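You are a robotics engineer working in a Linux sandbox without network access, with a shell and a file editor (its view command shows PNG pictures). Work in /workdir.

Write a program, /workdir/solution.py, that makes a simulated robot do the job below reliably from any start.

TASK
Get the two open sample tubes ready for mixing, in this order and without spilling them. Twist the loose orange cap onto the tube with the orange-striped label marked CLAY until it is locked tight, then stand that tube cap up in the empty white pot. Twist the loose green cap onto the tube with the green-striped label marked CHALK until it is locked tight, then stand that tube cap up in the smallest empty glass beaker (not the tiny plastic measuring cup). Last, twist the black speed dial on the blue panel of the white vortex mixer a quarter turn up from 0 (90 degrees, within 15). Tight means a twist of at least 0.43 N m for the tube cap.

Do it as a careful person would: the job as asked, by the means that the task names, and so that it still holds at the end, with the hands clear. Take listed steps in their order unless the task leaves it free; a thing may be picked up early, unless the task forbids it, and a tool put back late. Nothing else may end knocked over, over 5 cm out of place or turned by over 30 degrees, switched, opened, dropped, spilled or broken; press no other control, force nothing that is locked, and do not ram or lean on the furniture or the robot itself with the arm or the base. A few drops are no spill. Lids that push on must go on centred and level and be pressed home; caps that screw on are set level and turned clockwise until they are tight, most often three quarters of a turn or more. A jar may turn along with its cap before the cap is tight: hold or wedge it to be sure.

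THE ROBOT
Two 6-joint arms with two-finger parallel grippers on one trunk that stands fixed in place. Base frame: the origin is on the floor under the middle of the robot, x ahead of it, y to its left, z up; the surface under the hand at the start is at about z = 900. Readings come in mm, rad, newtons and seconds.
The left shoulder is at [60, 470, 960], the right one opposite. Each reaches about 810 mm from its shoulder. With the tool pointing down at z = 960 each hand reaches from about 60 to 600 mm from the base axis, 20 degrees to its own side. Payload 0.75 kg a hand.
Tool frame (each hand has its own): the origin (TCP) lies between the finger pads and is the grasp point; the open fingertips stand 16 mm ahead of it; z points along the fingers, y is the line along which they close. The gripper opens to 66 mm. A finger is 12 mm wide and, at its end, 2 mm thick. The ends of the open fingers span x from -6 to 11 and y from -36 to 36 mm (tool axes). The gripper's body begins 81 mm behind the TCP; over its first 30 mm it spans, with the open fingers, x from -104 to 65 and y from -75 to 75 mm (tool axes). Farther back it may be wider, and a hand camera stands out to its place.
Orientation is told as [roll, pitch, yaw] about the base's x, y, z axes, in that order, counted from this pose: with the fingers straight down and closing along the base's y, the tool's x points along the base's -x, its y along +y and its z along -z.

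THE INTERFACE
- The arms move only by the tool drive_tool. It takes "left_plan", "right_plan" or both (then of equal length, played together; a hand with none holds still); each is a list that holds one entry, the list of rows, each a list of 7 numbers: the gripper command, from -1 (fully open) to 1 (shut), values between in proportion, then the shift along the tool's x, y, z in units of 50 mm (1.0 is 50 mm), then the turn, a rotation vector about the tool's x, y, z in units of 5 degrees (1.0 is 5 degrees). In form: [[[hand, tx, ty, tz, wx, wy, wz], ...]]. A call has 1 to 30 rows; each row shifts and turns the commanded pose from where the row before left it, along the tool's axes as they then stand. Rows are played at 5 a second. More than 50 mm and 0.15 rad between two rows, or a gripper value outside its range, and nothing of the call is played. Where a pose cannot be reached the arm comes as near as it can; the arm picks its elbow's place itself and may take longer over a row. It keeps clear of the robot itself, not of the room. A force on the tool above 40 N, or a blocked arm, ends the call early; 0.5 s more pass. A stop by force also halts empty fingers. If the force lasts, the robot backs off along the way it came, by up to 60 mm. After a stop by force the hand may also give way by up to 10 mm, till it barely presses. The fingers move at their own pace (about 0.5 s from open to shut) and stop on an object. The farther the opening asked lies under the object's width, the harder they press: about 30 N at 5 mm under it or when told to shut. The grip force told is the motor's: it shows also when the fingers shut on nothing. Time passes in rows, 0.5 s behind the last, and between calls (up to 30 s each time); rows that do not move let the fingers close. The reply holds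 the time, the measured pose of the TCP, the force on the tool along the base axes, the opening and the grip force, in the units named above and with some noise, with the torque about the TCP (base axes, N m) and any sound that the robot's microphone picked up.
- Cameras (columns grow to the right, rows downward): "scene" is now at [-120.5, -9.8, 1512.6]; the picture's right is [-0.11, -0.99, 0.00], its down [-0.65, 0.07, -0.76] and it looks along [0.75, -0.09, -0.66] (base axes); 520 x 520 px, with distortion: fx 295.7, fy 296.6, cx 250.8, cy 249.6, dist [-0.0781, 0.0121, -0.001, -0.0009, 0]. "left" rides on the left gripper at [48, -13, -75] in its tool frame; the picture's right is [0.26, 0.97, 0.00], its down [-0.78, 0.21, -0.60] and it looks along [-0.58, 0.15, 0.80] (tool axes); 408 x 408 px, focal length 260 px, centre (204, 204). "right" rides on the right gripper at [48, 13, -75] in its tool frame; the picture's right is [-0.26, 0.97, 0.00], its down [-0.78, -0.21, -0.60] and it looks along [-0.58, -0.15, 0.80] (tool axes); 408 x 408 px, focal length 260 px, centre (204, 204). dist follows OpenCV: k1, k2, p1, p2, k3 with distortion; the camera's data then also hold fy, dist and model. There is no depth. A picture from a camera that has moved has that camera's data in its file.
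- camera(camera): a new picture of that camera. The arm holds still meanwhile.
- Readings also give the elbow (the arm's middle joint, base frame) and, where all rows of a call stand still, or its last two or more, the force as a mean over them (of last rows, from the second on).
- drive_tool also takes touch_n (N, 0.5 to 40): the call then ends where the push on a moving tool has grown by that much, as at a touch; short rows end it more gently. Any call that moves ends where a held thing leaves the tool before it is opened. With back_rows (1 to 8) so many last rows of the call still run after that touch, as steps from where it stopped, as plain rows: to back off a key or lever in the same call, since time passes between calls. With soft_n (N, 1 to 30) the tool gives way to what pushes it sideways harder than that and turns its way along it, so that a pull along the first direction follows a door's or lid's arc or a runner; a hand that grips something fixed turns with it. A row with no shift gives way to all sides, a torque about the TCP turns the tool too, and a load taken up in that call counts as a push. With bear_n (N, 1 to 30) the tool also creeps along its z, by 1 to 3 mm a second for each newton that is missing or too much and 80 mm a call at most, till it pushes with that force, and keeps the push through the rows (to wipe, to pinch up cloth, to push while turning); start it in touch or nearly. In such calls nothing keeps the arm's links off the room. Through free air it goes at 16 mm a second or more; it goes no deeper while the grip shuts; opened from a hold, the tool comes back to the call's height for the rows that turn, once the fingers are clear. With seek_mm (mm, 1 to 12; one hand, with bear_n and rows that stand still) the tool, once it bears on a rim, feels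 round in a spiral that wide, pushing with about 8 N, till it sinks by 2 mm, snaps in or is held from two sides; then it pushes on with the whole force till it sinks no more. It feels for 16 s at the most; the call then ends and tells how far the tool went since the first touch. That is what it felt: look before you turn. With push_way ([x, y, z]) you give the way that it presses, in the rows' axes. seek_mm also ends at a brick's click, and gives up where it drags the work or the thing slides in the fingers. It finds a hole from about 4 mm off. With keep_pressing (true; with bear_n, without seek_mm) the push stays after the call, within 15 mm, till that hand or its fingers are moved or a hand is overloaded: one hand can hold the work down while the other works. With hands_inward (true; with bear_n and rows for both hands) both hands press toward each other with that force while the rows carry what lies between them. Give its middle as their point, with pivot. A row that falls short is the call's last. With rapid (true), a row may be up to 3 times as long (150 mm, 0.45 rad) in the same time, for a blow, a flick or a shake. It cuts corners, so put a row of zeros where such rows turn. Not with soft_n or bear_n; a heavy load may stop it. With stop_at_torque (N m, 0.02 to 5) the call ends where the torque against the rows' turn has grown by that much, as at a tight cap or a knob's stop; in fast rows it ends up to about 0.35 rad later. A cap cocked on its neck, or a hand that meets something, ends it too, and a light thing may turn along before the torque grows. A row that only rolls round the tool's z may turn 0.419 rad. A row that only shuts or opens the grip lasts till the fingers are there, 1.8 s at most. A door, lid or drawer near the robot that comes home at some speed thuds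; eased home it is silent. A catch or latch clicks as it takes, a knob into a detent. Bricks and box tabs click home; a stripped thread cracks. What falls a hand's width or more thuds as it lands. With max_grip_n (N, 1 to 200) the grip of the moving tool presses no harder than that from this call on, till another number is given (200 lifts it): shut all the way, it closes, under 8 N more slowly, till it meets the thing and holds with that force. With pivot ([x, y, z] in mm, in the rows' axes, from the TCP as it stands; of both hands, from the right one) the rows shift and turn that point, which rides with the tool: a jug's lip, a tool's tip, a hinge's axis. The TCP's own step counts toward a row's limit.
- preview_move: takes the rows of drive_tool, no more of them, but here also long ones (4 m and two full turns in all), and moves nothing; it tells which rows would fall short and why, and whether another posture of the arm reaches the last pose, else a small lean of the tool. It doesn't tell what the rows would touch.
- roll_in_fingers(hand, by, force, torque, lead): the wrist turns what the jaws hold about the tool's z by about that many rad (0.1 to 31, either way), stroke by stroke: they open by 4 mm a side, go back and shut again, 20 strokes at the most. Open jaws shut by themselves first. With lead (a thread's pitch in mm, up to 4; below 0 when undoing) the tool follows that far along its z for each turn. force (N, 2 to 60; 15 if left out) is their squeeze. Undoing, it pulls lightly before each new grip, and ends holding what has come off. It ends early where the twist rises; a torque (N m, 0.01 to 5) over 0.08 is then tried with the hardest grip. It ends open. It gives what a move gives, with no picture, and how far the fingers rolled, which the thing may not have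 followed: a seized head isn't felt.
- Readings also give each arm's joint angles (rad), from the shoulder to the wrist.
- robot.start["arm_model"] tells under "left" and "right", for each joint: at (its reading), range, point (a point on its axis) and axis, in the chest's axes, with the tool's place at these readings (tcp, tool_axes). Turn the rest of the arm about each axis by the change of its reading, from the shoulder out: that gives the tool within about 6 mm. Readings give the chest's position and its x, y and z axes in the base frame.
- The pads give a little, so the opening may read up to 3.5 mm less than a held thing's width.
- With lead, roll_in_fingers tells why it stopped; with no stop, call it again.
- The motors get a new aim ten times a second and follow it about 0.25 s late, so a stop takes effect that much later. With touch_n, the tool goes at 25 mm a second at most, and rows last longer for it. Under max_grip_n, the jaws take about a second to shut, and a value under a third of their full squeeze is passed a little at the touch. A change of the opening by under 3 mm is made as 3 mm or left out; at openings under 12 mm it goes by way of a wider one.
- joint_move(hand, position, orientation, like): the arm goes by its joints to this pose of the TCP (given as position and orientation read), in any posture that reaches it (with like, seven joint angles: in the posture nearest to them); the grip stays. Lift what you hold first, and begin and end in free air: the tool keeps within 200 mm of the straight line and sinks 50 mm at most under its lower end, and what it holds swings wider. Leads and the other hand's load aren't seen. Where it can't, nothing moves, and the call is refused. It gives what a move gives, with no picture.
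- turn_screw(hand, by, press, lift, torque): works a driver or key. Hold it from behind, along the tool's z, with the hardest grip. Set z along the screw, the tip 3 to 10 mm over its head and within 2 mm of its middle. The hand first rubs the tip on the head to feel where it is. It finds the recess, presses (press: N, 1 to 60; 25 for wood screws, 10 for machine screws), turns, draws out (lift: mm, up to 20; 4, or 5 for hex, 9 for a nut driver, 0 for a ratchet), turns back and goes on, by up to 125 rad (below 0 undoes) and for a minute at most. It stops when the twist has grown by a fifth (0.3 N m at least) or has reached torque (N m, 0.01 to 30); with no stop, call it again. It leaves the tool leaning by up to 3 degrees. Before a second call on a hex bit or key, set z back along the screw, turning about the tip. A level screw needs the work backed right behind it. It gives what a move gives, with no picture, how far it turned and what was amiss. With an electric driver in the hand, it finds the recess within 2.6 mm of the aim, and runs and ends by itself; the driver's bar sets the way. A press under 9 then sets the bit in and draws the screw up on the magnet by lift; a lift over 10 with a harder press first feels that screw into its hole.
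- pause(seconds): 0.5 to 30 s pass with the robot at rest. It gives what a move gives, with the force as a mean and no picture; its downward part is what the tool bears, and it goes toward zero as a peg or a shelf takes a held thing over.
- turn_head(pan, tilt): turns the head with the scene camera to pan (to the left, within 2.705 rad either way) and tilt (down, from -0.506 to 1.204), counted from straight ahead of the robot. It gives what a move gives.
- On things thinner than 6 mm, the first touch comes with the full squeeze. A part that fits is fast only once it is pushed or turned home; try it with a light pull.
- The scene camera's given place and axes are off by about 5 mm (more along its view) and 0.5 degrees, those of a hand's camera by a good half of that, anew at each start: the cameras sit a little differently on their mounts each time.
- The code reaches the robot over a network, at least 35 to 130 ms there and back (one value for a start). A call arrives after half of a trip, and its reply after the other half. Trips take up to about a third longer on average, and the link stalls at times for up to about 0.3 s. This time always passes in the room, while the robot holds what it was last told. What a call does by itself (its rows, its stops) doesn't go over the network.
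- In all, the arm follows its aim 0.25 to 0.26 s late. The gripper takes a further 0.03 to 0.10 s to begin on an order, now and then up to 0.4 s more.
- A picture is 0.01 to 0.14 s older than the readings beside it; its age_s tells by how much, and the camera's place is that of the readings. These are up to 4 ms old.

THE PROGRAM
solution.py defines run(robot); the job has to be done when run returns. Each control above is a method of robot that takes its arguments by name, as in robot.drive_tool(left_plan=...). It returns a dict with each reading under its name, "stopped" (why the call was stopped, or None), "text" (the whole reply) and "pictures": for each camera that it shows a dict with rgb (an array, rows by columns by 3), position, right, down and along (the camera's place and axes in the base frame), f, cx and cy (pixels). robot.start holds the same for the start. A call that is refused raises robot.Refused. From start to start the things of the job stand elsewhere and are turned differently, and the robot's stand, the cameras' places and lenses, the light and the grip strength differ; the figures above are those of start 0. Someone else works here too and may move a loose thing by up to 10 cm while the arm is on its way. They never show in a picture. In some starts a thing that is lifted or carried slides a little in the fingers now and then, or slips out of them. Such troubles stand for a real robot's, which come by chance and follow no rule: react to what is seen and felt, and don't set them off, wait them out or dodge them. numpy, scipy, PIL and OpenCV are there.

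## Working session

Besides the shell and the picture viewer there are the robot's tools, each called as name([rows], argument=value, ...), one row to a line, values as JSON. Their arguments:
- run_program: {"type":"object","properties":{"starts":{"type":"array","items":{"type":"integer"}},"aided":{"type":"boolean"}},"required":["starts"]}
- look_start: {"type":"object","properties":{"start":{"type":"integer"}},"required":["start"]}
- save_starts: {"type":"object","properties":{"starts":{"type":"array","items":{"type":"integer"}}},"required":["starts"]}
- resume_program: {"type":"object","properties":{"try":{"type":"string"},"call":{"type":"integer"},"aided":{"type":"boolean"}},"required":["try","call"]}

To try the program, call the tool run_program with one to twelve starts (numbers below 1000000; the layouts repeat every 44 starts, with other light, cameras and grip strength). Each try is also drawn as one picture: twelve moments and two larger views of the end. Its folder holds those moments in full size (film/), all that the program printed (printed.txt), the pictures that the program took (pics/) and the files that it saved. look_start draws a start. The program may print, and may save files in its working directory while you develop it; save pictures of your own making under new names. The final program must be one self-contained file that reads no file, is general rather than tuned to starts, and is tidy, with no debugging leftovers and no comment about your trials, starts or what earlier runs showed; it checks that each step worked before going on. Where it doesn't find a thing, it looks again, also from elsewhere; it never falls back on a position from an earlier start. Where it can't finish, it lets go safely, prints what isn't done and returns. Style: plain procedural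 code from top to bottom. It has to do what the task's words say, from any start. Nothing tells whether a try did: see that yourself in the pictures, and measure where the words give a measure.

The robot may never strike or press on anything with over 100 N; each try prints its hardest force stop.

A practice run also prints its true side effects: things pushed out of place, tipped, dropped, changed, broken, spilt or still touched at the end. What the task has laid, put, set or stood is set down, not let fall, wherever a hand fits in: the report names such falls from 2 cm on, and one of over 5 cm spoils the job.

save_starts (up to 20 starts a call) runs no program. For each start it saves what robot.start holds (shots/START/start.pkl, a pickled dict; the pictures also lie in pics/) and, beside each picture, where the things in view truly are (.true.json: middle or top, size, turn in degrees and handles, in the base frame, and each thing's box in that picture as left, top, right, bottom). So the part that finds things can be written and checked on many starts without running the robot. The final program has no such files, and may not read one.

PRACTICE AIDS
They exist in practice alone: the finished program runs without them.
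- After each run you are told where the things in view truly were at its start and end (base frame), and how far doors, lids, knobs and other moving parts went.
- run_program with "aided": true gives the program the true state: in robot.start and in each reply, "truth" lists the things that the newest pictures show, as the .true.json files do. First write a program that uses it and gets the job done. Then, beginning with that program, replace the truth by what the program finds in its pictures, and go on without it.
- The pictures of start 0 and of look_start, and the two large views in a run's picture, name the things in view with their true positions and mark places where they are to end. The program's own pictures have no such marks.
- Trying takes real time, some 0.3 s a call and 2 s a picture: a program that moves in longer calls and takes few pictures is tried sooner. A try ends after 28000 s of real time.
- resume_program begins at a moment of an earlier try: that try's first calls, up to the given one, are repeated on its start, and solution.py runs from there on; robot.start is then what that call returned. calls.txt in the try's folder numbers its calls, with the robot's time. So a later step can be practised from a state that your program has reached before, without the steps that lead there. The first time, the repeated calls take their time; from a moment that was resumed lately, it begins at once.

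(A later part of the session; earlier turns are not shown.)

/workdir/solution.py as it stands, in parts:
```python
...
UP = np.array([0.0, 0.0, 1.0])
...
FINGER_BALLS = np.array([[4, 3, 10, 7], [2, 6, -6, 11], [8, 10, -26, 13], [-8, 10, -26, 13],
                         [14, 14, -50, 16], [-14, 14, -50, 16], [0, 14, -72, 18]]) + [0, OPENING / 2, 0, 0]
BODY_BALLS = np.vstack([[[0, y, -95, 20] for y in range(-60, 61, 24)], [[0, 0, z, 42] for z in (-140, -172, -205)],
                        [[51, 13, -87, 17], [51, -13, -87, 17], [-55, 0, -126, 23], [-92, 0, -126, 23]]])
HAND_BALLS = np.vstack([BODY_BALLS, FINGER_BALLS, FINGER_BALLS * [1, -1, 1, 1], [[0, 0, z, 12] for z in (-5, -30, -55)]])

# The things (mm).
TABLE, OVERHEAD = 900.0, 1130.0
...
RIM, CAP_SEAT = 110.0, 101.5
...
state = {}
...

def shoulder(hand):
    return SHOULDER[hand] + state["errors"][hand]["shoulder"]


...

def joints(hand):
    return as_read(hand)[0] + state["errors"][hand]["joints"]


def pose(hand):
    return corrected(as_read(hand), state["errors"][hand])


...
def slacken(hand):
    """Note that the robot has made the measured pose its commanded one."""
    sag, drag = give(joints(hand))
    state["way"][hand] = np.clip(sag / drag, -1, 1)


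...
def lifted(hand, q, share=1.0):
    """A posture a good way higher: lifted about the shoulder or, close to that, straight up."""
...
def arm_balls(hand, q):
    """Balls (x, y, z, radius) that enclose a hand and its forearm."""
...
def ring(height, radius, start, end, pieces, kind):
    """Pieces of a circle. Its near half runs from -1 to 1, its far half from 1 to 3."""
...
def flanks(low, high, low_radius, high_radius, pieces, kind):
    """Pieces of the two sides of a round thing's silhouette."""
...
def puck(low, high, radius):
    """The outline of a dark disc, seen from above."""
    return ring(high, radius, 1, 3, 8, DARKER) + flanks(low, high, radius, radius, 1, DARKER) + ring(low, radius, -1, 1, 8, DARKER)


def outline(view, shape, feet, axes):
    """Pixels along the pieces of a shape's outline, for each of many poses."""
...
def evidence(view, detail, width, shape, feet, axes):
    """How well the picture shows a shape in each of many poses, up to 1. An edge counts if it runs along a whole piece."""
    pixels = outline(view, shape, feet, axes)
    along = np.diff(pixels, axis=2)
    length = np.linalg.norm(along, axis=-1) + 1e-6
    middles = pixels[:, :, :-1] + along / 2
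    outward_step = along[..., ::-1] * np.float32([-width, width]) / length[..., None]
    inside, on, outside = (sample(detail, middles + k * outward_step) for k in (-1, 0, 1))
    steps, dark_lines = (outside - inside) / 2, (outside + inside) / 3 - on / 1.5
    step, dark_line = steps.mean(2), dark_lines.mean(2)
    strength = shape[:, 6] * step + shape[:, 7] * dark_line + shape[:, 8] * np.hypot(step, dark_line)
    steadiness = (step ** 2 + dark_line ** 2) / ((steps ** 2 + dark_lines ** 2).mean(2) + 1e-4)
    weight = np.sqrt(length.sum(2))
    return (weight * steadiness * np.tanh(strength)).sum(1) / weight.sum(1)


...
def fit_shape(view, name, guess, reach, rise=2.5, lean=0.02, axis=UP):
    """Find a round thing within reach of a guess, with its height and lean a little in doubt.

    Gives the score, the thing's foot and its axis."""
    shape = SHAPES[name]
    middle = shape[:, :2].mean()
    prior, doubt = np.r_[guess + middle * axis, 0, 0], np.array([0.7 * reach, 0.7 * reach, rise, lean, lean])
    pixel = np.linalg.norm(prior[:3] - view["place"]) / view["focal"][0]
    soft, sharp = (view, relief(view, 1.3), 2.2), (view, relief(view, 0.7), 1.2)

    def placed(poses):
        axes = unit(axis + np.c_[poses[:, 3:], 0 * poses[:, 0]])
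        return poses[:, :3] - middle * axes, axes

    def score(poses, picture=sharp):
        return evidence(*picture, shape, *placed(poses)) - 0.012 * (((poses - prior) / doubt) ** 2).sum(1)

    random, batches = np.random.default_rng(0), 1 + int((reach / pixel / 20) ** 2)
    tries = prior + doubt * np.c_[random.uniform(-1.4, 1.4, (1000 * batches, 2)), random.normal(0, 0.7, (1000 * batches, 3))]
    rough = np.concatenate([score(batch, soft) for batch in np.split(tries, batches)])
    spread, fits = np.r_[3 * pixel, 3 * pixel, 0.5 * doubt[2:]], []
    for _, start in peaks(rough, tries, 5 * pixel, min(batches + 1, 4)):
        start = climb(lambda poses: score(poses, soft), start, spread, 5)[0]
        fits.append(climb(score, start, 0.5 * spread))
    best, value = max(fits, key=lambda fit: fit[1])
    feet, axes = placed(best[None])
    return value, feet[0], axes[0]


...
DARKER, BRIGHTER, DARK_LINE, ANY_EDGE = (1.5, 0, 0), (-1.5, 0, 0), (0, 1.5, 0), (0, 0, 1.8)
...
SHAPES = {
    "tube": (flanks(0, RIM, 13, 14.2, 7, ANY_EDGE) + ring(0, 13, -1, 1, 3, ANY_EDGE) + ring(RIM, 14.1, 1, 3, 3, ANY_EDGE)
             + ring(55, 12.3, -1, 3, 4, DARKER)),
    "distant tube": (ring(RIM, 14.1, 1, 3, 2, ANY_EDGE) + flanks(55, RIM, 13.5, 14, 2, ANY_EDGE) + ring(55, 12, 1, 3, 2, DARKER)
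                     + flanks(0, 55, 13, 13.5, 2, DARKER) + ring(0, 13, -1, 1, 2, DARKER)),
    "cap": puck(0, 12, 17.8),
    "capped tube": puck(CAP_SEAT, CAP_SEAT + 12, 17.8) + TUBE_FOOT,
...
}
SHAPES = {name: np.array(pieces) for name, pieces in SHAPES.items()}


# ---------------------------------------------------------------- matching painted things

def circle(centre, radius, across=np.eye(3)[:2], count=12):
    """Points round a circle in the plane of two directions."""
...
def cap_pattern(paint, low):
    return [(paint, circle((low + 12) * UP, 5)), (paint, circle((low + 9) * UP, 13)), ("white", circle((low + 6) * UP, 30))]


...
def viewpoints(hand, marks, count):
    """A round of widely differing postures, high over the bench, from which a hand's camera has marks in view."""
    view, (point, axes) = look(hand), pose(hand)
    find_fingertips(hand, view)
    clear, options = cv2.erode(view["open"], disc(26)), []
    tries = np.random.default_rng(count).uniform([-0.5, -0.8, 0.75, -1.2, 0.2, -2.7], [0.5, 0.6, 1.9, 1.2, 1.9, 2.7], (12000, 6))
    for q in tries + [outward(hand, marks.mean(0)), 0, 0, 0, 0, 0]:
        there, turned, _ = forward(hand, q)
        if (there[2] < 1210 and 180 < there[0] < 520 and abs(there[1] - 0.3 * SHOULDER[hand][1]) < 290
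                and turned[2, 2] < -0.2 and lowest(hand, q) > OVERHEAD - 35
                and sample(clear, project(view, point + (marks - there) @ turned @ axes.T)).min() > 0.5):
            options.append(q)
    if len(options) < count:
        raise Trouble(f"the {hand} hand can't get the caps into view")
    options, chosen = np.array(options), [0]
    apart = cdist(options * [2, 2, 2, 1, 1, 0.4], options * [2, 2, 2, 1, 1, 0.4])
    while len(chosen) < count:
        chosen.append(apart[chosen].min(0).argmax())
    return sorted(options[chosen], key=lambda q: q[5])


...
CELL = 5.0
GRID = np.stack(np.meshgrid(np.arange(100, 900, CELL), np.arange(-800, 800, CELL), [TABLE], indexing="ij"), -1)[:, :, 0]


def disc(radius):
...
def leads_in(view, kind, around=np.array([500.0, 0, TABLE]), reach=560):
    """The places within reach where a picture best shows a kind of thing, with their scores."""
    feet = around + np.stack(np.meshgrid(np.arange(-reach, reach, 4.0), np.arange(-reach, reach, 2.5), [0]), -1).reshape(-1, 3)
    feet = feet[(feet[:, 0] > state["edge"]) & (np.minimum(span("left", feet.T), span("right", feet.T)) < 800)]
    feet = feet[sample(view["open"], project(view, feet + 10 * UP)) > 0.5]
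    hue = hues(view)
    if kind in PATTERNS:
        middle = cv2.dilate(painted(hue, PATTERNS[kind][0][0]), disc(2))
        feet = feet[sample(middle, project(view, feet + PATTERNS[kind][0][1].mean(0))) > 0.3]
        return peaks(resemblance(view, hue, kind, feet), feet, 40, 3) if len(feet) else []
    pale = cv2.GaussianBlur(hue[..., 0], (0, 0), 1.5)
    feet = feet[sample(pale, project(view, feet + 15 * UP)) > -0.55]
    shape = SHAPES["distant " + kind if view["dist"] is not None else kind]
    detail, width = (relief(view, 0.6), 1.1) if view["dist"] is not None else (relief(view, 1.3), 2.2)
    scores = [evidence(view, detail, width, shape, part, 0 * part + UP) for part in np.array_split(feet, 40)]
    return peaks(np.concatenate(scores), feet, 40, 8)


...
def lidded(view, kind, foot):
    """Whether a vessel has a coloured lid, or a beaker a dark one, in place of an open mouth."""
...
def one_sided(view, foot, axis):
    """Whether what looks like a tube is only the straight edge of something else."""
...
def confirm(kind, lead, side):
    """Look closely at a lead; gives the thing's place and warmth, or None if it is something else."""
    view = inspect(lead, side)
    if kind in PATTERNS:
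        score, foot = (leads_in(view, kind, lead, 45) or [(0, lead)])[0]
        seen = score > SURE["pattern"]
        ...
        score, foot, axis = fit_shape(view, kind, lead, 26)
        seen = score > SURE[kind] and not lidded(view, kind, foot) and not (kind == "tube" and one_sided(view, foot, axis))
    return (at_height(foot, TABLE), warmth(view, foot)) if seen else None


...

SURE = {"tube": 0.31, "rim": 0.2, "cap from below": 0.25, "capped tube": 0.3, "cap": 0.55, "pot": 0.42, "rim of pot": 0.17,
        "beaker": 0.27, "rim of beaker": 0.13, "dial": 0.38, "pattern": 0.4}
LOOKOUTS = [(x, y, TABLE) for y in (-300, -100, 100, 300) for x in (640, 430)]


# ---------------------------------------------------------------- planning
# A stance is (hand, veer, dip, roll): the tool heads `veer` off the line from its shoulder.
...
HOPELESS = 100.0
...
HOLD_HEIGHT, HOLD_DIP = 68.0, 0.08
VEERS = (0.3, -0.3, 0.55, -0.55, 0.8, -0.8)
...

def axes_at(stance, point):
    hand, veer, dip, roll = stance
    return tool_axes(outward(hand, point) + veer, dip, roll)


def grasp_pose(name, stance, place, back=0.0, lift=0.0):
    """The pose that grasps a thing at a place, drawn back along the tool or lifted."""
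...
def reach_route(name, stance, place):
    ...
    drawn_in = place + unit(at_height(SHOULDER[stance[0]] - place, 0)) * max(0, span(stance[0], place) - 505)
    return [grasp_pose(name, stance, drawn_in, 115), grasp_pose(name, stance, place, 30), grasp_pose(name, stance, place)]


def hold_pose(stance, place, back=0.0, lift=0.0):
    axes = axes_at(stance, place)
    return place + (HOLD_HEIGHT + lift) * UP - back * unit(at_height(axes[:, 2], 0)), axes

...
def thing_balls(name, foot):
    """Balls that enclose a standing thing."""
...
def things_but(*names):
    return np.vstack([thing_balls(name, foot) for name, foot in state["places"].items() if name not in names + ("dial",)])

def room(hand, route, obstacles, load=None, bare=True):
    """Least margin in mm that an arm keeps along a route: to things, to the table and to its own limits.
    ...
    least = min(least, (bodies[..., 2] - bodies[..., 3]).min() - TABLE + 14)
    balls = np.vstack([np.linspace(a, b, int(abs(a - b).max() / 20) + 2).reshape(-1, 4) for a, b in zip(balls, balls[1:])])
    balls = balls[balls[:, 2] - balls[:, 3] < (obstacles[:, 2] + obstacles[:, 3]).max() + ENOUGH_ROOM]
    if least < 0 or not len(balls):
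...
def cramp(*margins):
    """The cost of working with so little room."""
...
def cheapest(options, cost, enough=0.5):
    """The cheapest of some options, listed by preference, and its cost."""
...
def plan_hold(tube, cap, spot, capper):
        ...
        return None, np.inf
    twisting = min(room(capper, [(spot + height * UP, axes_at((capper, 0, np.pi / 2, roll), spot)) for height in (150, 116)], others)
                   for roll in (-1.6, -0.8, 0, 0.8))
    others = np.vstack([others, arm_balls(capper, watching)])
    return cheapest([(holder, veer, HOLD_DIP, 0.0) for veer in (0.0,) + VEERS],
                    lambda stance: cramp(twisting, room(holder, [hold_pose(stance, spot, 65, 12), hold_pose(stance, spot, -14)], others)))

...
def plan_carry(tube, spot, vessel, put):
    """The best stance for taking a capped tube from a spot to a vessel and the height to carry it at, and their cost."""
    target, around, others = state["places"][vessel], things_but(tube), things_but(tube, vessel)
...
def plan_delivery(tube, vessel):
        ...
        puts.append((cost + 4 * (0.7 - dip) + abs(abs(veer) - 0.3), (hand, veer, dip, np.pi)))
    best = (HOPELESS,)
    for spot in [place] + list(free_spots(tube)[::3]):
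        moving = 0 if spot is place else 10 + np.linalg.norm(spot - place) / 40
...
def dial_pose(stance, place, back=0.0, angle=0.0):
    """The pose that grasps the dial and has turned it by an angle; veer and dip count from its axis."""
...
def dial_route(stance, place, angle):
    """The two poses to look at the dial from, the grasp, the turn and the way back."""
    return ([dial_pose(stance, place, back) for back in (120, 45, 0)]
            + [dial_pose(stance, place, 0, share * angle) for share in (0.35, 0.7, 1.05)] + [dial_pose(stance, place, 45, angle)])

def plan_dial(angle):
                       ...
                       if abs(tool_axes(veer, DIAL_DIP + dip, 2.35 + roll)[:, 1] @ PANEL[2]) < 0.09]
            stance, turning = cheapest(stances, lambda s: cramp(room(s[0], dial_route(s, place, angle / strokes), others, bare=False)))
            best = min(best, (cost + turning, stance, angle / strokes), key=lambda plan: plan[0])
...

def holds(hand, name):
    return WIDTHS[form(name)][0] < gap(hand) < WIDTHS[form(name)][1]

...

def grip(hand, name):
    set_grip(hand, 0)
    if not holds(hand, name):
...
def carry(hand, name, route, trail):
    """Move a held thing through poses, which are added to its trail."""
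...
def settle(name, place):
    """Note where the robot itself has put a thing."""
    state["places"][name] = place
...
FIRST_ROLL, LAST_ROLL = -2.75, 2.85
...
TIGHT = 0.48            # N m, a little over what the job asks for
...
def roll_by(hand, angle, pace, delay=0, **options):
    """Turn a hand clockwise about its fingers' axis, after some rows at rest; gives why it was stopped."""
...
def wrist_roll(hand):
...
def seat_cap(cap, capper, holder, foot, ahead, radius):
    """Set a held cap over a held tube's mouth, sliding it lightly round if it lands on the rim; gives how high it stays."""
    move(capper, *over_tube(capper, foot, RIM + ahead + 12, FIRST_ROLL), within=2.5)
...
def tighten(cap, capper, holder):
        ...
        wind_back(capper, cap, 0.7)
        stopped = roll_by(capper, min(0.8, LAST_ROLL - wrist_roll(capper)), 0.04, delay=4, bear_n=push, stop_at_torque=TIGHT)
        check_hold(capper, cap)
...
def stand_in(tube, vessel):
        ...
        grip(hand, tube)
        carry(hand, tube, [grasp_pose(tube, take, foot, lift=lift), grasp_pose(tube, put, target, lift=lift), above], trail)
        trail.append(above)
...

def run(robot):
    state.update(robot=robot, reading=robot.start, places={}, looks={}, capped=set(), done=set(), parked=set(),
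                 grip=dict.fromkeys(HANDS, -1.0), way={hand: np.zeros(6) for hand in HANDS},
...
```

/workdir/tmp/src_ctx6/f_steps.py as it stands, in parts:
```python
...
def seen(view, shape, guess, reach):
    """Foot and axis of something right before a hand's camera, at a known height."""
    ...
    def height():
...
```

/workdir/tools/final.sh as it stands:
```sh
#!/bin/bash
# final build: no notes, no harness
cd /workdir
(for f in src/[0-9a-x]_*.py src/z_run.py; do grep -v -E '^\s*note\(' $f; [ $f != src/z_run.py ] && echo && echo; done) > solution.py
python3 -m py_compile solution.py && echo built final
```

```bash
cd /workdir; cp -r src tmp/src_before_wrap; python3 - <<'E'
import glob
R=[
('''HAND_BALLS = np.vstack([BODY_BALLS, FINGER_BALLS, FINGER_BALLS * [1, -1, 1, 1], [[0, 0, z, 12] for z in (-5, -30, -55)]])''',
'''HAND_BALLS = np.vstack([BODY_BALLS, FINGER_BALLS, FINGER_BALLS * [1, -1, 1, 1],
                        [[0, 0, z, 12] for z in (-5, -30, -55)]])'''),
('''    return ring(high, radius, 1, 3, 8, DARKER) + flanks(low, high, radius, radius, 1, DARKER) + ring(low, radius, -1, 1, 8, DARKER)''',
'''    return (ring(high, radius, 1, 3, 8, DARKER) + flanks(low, high, radius, radius, 1, DARKER)
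            + ring(low, radius, -1, 1, 8, DARKER))'''),
('''    """How well the picture shows a shape in each of many poses, up to 1. An edge counts if it runs along a whole piece."""''',
'''    """How well the picture shows a shape in each of many poses, up to 1.

    An edge counts if it runs along a whole piece of the outline."""'''),
('''    tries = prior + doubt * np.c_[random.uniform(-1.4, 1.4, (1000 * batches, 2)), random.normal(0, 0.7, (1000 * batches, 3))]''',
'''    count = 1000 * batches
    tries = prior + doubt * np.c_[random.uniform(-1.4, 1.4, (count, 2)), random.normal(0, 0.7, (count, 3))]'''),
('''    "tube": (flanks(0, RIM, 13, 14.2, 7, ANY_EDGE) + ring(0, 13, -1, 1, 3, ANY_EDGE) + ring(RIM, 14.1, 1, 3, 3, ANY_EDGE)
             + ring(55, 12.3, -1, 3, 4, DARKER)),''',
'''    "tube": (flanks(0, RIM, 13, 14.2, 7, ANY_EDGE) + ring(0, 13, -1, 1, 3, ANY_EDGE)
             + ring(RIM, 14.1, 1, 3, 3, ANY_EDGE) + ring(55, 12.3, -1, 3, 4, DARKER)),'''),
('''    "distant tube": (ring(RIM, 14.1, 1, 3, 2, ANY_EDGE) + flanks(55, RIM, 13.5, 14, 2, ANY_EDGE) + ring(55, 12, 1, 3, 2, DARKER)
                     + flanks(0, 55, 13, 13.5, 2, DARKER) + ring(0, 13, -1, 1, 2, DARKER)),''',
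'''    "distant tube": (ring(RIM, 14.1, 1, 3, 2, ANY_EDGE) + flanks(55, RIM, 13.5, 14, 2, ANY_EDGE)
                     + ring(55, 12, 1, 3, 2, DARKER) + flanks(0, 55, 13, 13.5, 2, DARKER)
                     + ring(0, 13, -1, 1, 2, DARKER)),'''),
('''    return [(paint, circle((low + 12) * UP, 5)), (paint, circle((low + 9) * UP, 13)), ("white", circle((low + 6) * UP, 30))]''',
'''    """The paints on and round a cap whose lower edge is at a height."""
    return [(paint, circle((low + 12) * UP, 5)), (paint, circle((low + 9) * UP, 13)),
            ("white", circle((low + 6) * UP, 30))]'''),
('''    tries = np.random.default_rng(count).uniform([-0.5, -0.8, 0.75, -1.2, 0.2, -2.7], [0.5, 0.6, 1.9, 1.2, 1.9, 2.7], (12000, 6))''',
'''    low, high = [-0.5, -0.8, 0.75, -1.2, 0.2, -2.7], [0.5, 0.6, 1.9, 1.2, 1.9, 2.7]
    tries = np.random.default_rng(count).uniform(low, high, (12000, 6))'''),
('''    feet = around + np.stack(np.meshgrid(np.arange(-reach, reach, 4.0), np.arange(-reach, reach, 2.5), [0]), -1).reshape(-1, 3)''',
'''    offsets = np.meshgrid(np.arange(-reach, reach, 4.0), np.arange(-reach, reach, 2.5), [0])
    feet = around + np.stack(offsets, -1).reshape(-1, 3)'''),
('''        seen = score > SURE[kind] and not lidded(view, kind, foot) and not (kind == "tube" and one_sided(view, foot, axis))''',
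'''        seen = (score > SURE[kind] and not lidded(view, kind, foot)
                and not (kind == "tube" and one_sided(view, foot, axis)))'''),
('''

SURE = {"tube": 0.31, "rim": 0.2, "cap from below": 0.25, "capped tube": 0.3, "cap": 0.55, "pot": 0.42, "rim of pot": 0.17,
        "beaker": 0.27, "rim of beaker": 0.13, "dial": 0.38, "pattern": 0.4}
LOOKOUTS = [(x, y, TABLE) for y in (-300, -100, 100, 300) for x in (640, 430)]
''',''),
('''GRID = np.stack(np.meshgrid(np.arange(100, 900, CELL), np.arange(-800, 800, CELL), [TABLE], indexing="ij"), -1)[:, :, 0]
''','''GRID = np.stack(np.meshgrid(np.arange(100, 900, CELL), np.arange(-800, 800, CELL), [TABLE], indexing="ij"), -1)[:, :, 0]
LOOKOUTS = [(x, y, TABLE) for y in (-300, -100, 100, 300) for x in (640, 430)]    # a search pattern over the bench
'''),
('''SHAPES = {name: np.array(pieces) for name, pieces in SHAPES.items()}
''','''SHAPES = {name: np.array(pieces) for name, pieces in SHAPES.items()}

# The least score at which a thing counts as seen.
SURE = {"tube": 0.31, "rim": 0.2, "cap from below": 0.25, "capped tube": 0.3, "cap": 0.55, "pot": 0.42,
        "rim of pot": 0.17, "beaker": 0.27, "rim of beaker": 0.13, "dial": 0.38, "pattern": 0.4}
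'''),
('''    return [grasp_pose(name, stance, drawn_in, 115), grasp_pose(name, stance, place, 30), grasp_pose(name, stance, place)]''',
'''    return [grasp_pose(name, stance, spot, back) for spot, back in ((drawn_in, 115), (place, 30), (place, 0))]'''),
('''    return np.vstack([thing_balls(name, foot) for name, foot in state["places"].items() if name not in names + ("dial",)])''',
'''    """Balls that enclose all loose things of the job but the named ones."""
    return np.vstack([thing_balls(name, foot) for name, foot in state["places"].items()
                      if name not in names + ("dial",)])'''),
('''    balls = np.vstack([np.linspace(a, b, int(abs(a - b).max() / 20) + 2).reshape(-1, 4) for a, b in zip(balls, balls[1:])])''',
'''    balls = np.vstack([np.linspace(a, b, int(abs(a - b).max() / 20) + 2).reshape(-1, 4)
                       for a, b in zip(balls, balls[1:])])'''),
('''    twisting = min(room(capper, [(spot + height * UP, axes_at((capper, 0, np.pi / 2, roll), spot)) for height in (150, 116)], others)
                   for roll in (-1.6, -0.8, 0, 0.8))
    others = np.vstack([others, arm_balls(capper, watching)])
    return cheapest([(holder, veer, HOLD_DIP, 0.0) for veer in (0.0,) + VEERS],
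                    lambda stance: cramp(twisting, room(holder, [hold_pose(stance, spot, 65, 12), hold_pose(stance, spot, -14)], others)))''',
'''    rolled = [axes_at((capper, 0, np.pi / 2, roll), spot) for roll in (-1.6, -0.8, 0, 0.8)]
    twisting = min(room(capper, [(spot + height * UP, axes) for height in (150, 116)], others) for axes in rolled)
    others = np.vstack([others, arm_balls(capper, watching)])

    def cost(stance):
        return cramp(twisting, room(holder, [hold_pose(stance, spot, 65, 12), hold_pose(stance, spot, -14)], others))

    return cheapest([(holder, veer, HOLD_DIP, 0.0) for veer in (0.0,) + VEERS], cost)'''),
('''    """The best stance for taking a capped tube from a spot to a vessel and the height to carry it at, and their cost."""''',
'''    """The best stance and height for carrying a capped tube from a spot to a vessel, and their cost."""'''),
('''    return ([dial_pose(stance, place, back) for back in (120, 45, 0)]
            + [dial_pose(stance, place, 0, share * angle) for share in (0.35, 0.7, 1.05)] + [dial_pose(stance, place, 45, angle)])''',
'''    stages = (120, 0), (45, 0), (0, 0), (0, 0.35), (0, 0.7), (0, 1.05), (45, 1)
    return [dial_pose(stance, place, back, share * angle) for back, share in stages]'''),
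('''    best = (HOPELESS,)
    for strokes, veer, dip in sorted(product((1, 2, 3), np.arange(-4, 5) / 10, np.arange(-3, 4) / 10), key=np.linalg.norm):''',
'''    options, best = product((1, 2, 3), np.arange(-4, 5) / 10, np.arange(-3, 4) / 10), (HOPELESS,)
    for strokes, veer, dip in sorted(options, key=np.linalg.norm):'''),
('''            stance, turning = cheapest(stances, lambda s: cramp(room(s[0], dial_route(s, place, angle / strokes), others, bare=False)))''',
'''            stance, turning = cheapest(stances, lambda each: cramp(
                room(each[0], dial_route(each, place, angle / strokes), others, bare=False)))'''),
('''    """Set a held cap over a held tube's mouth, sliding it lightly round if it lands on the rim; gives how high it stays."""''',
'''    """Set a held cap over a tube's mouth, sliding it lightly round if it lands on the rim; gives how high it stays."""'''),
('''        stopped = roll_by(capper, min(0.8, LAST_ROLL - wrist_roll(capper)), 0.04, delay=4, bear_n=push, stop_at_torque=TIGHT)''',
'''        angle = min(0.8, LAST_ROLL - wrist_roll(capper))
        stopped = roll_by(capper, angle, 0.04, delay=4, bear_n=push, stop_at_torque=TIGHT)'''),
('''        carry(hand, tube, [grasp_pose(tube, take, foot, lift=lift), grasp_pose(tube, put, target, lift=lift), above], trail)''',
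'''        route = [grasp_pose(tube, take, foot, lift=lift), grasp_pose(tube, put, target, lift=lift), above]
        carry(hand, tube, route, trail)'''),
('''    """Note that the robot has made the measured pose its commanded one."""''','''    """Keep in mind that the robot has made the measured pose its commanded one."""'''),
('''    """Note where the robot itself has put a thing."""''','''    """Remember where the robot itself has put a thing."""'''),
]
files={f:open(f).read() for f in glob.glob('src/*.py')}
for a,b in R:
    hit=[f for f,s in files.items() if a in s]
    assert len(hit)==1,(a,hit)
    files[hit[0]]=files[hit[0]].replace(a,b)
for f,s in files.items(): open(f,'w').write(s.rstrip('\n')+'\n')
E
tools/final.sh; awk 'length>120{print FNR": "$0}' solution.py
python3 - <<'E'
import ast
src=open('/workdir/solution.py').read(); t=ast.parse(src)
loads={n.id for n in ast.walk(t) if isinstance(n,ast.Name) and isinstance(n.ctx,ast.Load)}
for n in t.body:
    if isinstance(n,(ast.FunctionDef,ast.ClassDef)) and n.name not in loads: print('unused def',n.name)
    if isinstance(n,ast.Assign):
        for x in ast.walk(n):
            if isinstance(x,ast.Name) and isinstance(x.ctx,ast.Store) and x.id not in loads: print('unused const',x.id)
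    if isinstance(n,ast.FunctionDef):
        L={x.id for x in ast.walk(n) if isinstance(x,ast.Name) and isinstance(x.ctx,ast.Load)}
        Sx={x.id for x in ast.walk(n) if isinstance(x,ast.Name) and isinstance(x.ctx,ast.Store)}|{a.arg for a in n.args.args}
        if Sx-L-{'_'}: print(n.name,'unused',Sx-L-{'_'})
        if not ast.get_docstring(n): print('no doc',n.name,end='; ')
E
```

```text
built final
no doc turn_y; no doc turn_z; no doc rotvec; no doc unit; no doc at_height; no doc other; no doc shoulder; no doc joints; no doc pose; no doc gap; no doc disc; no doc axes_at; no doc hold_pose; no doc holds; no doc check_hold; no doc grip; no doc wrist_roll; unused def run
no doc run; 
```

```bash
cd /workdir; python3 - <<'E'
import glob
D={
'def shoulder(hand):\n':'Where a shoulder truly is.',
'def joints(hand):\n':"An arm's true joint angles.",
'def pose(hand):\n':"A hand's true TCP and tool axes.",
'def axes_at(stance, point):\n':"The tool's axes in a stance at a point.",
'def hold_pose(stance, place, back=0.0, lift=0.0):\n':'The pose that holds a tube from the side, drawn back or lifted.',
'def holds(hand, name):\n':"Whether the fingers are a thing's width apart.",
'def grip(hand, name):\n':'Shut a hand and check that it has a thing.',
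'def run(robot):\n':'Do the steps in their order, trying each up to five times and clearing the hands in between.',
}
files={f:open(f).read() for f in glob.glob('src/*.py')}
for a,b in D.items():
    hit=[f for f,s in files.items() if a in s]
    assert len(hit)==1,(a,hit)
    files[hit[0]]=files[hit[0]].replace(a,a+'    """'+b+'"""\n')
for f,s in files.items(): open(f,'w').write(s)
E
tools/final.sh; wc -l solution.py; md5sum solution.py; cp solution.py tmp/final_a.py
```

```text
built final
1619 solution.py
5ed66105deef37187a38e4e16cb982e2  solution.py
```

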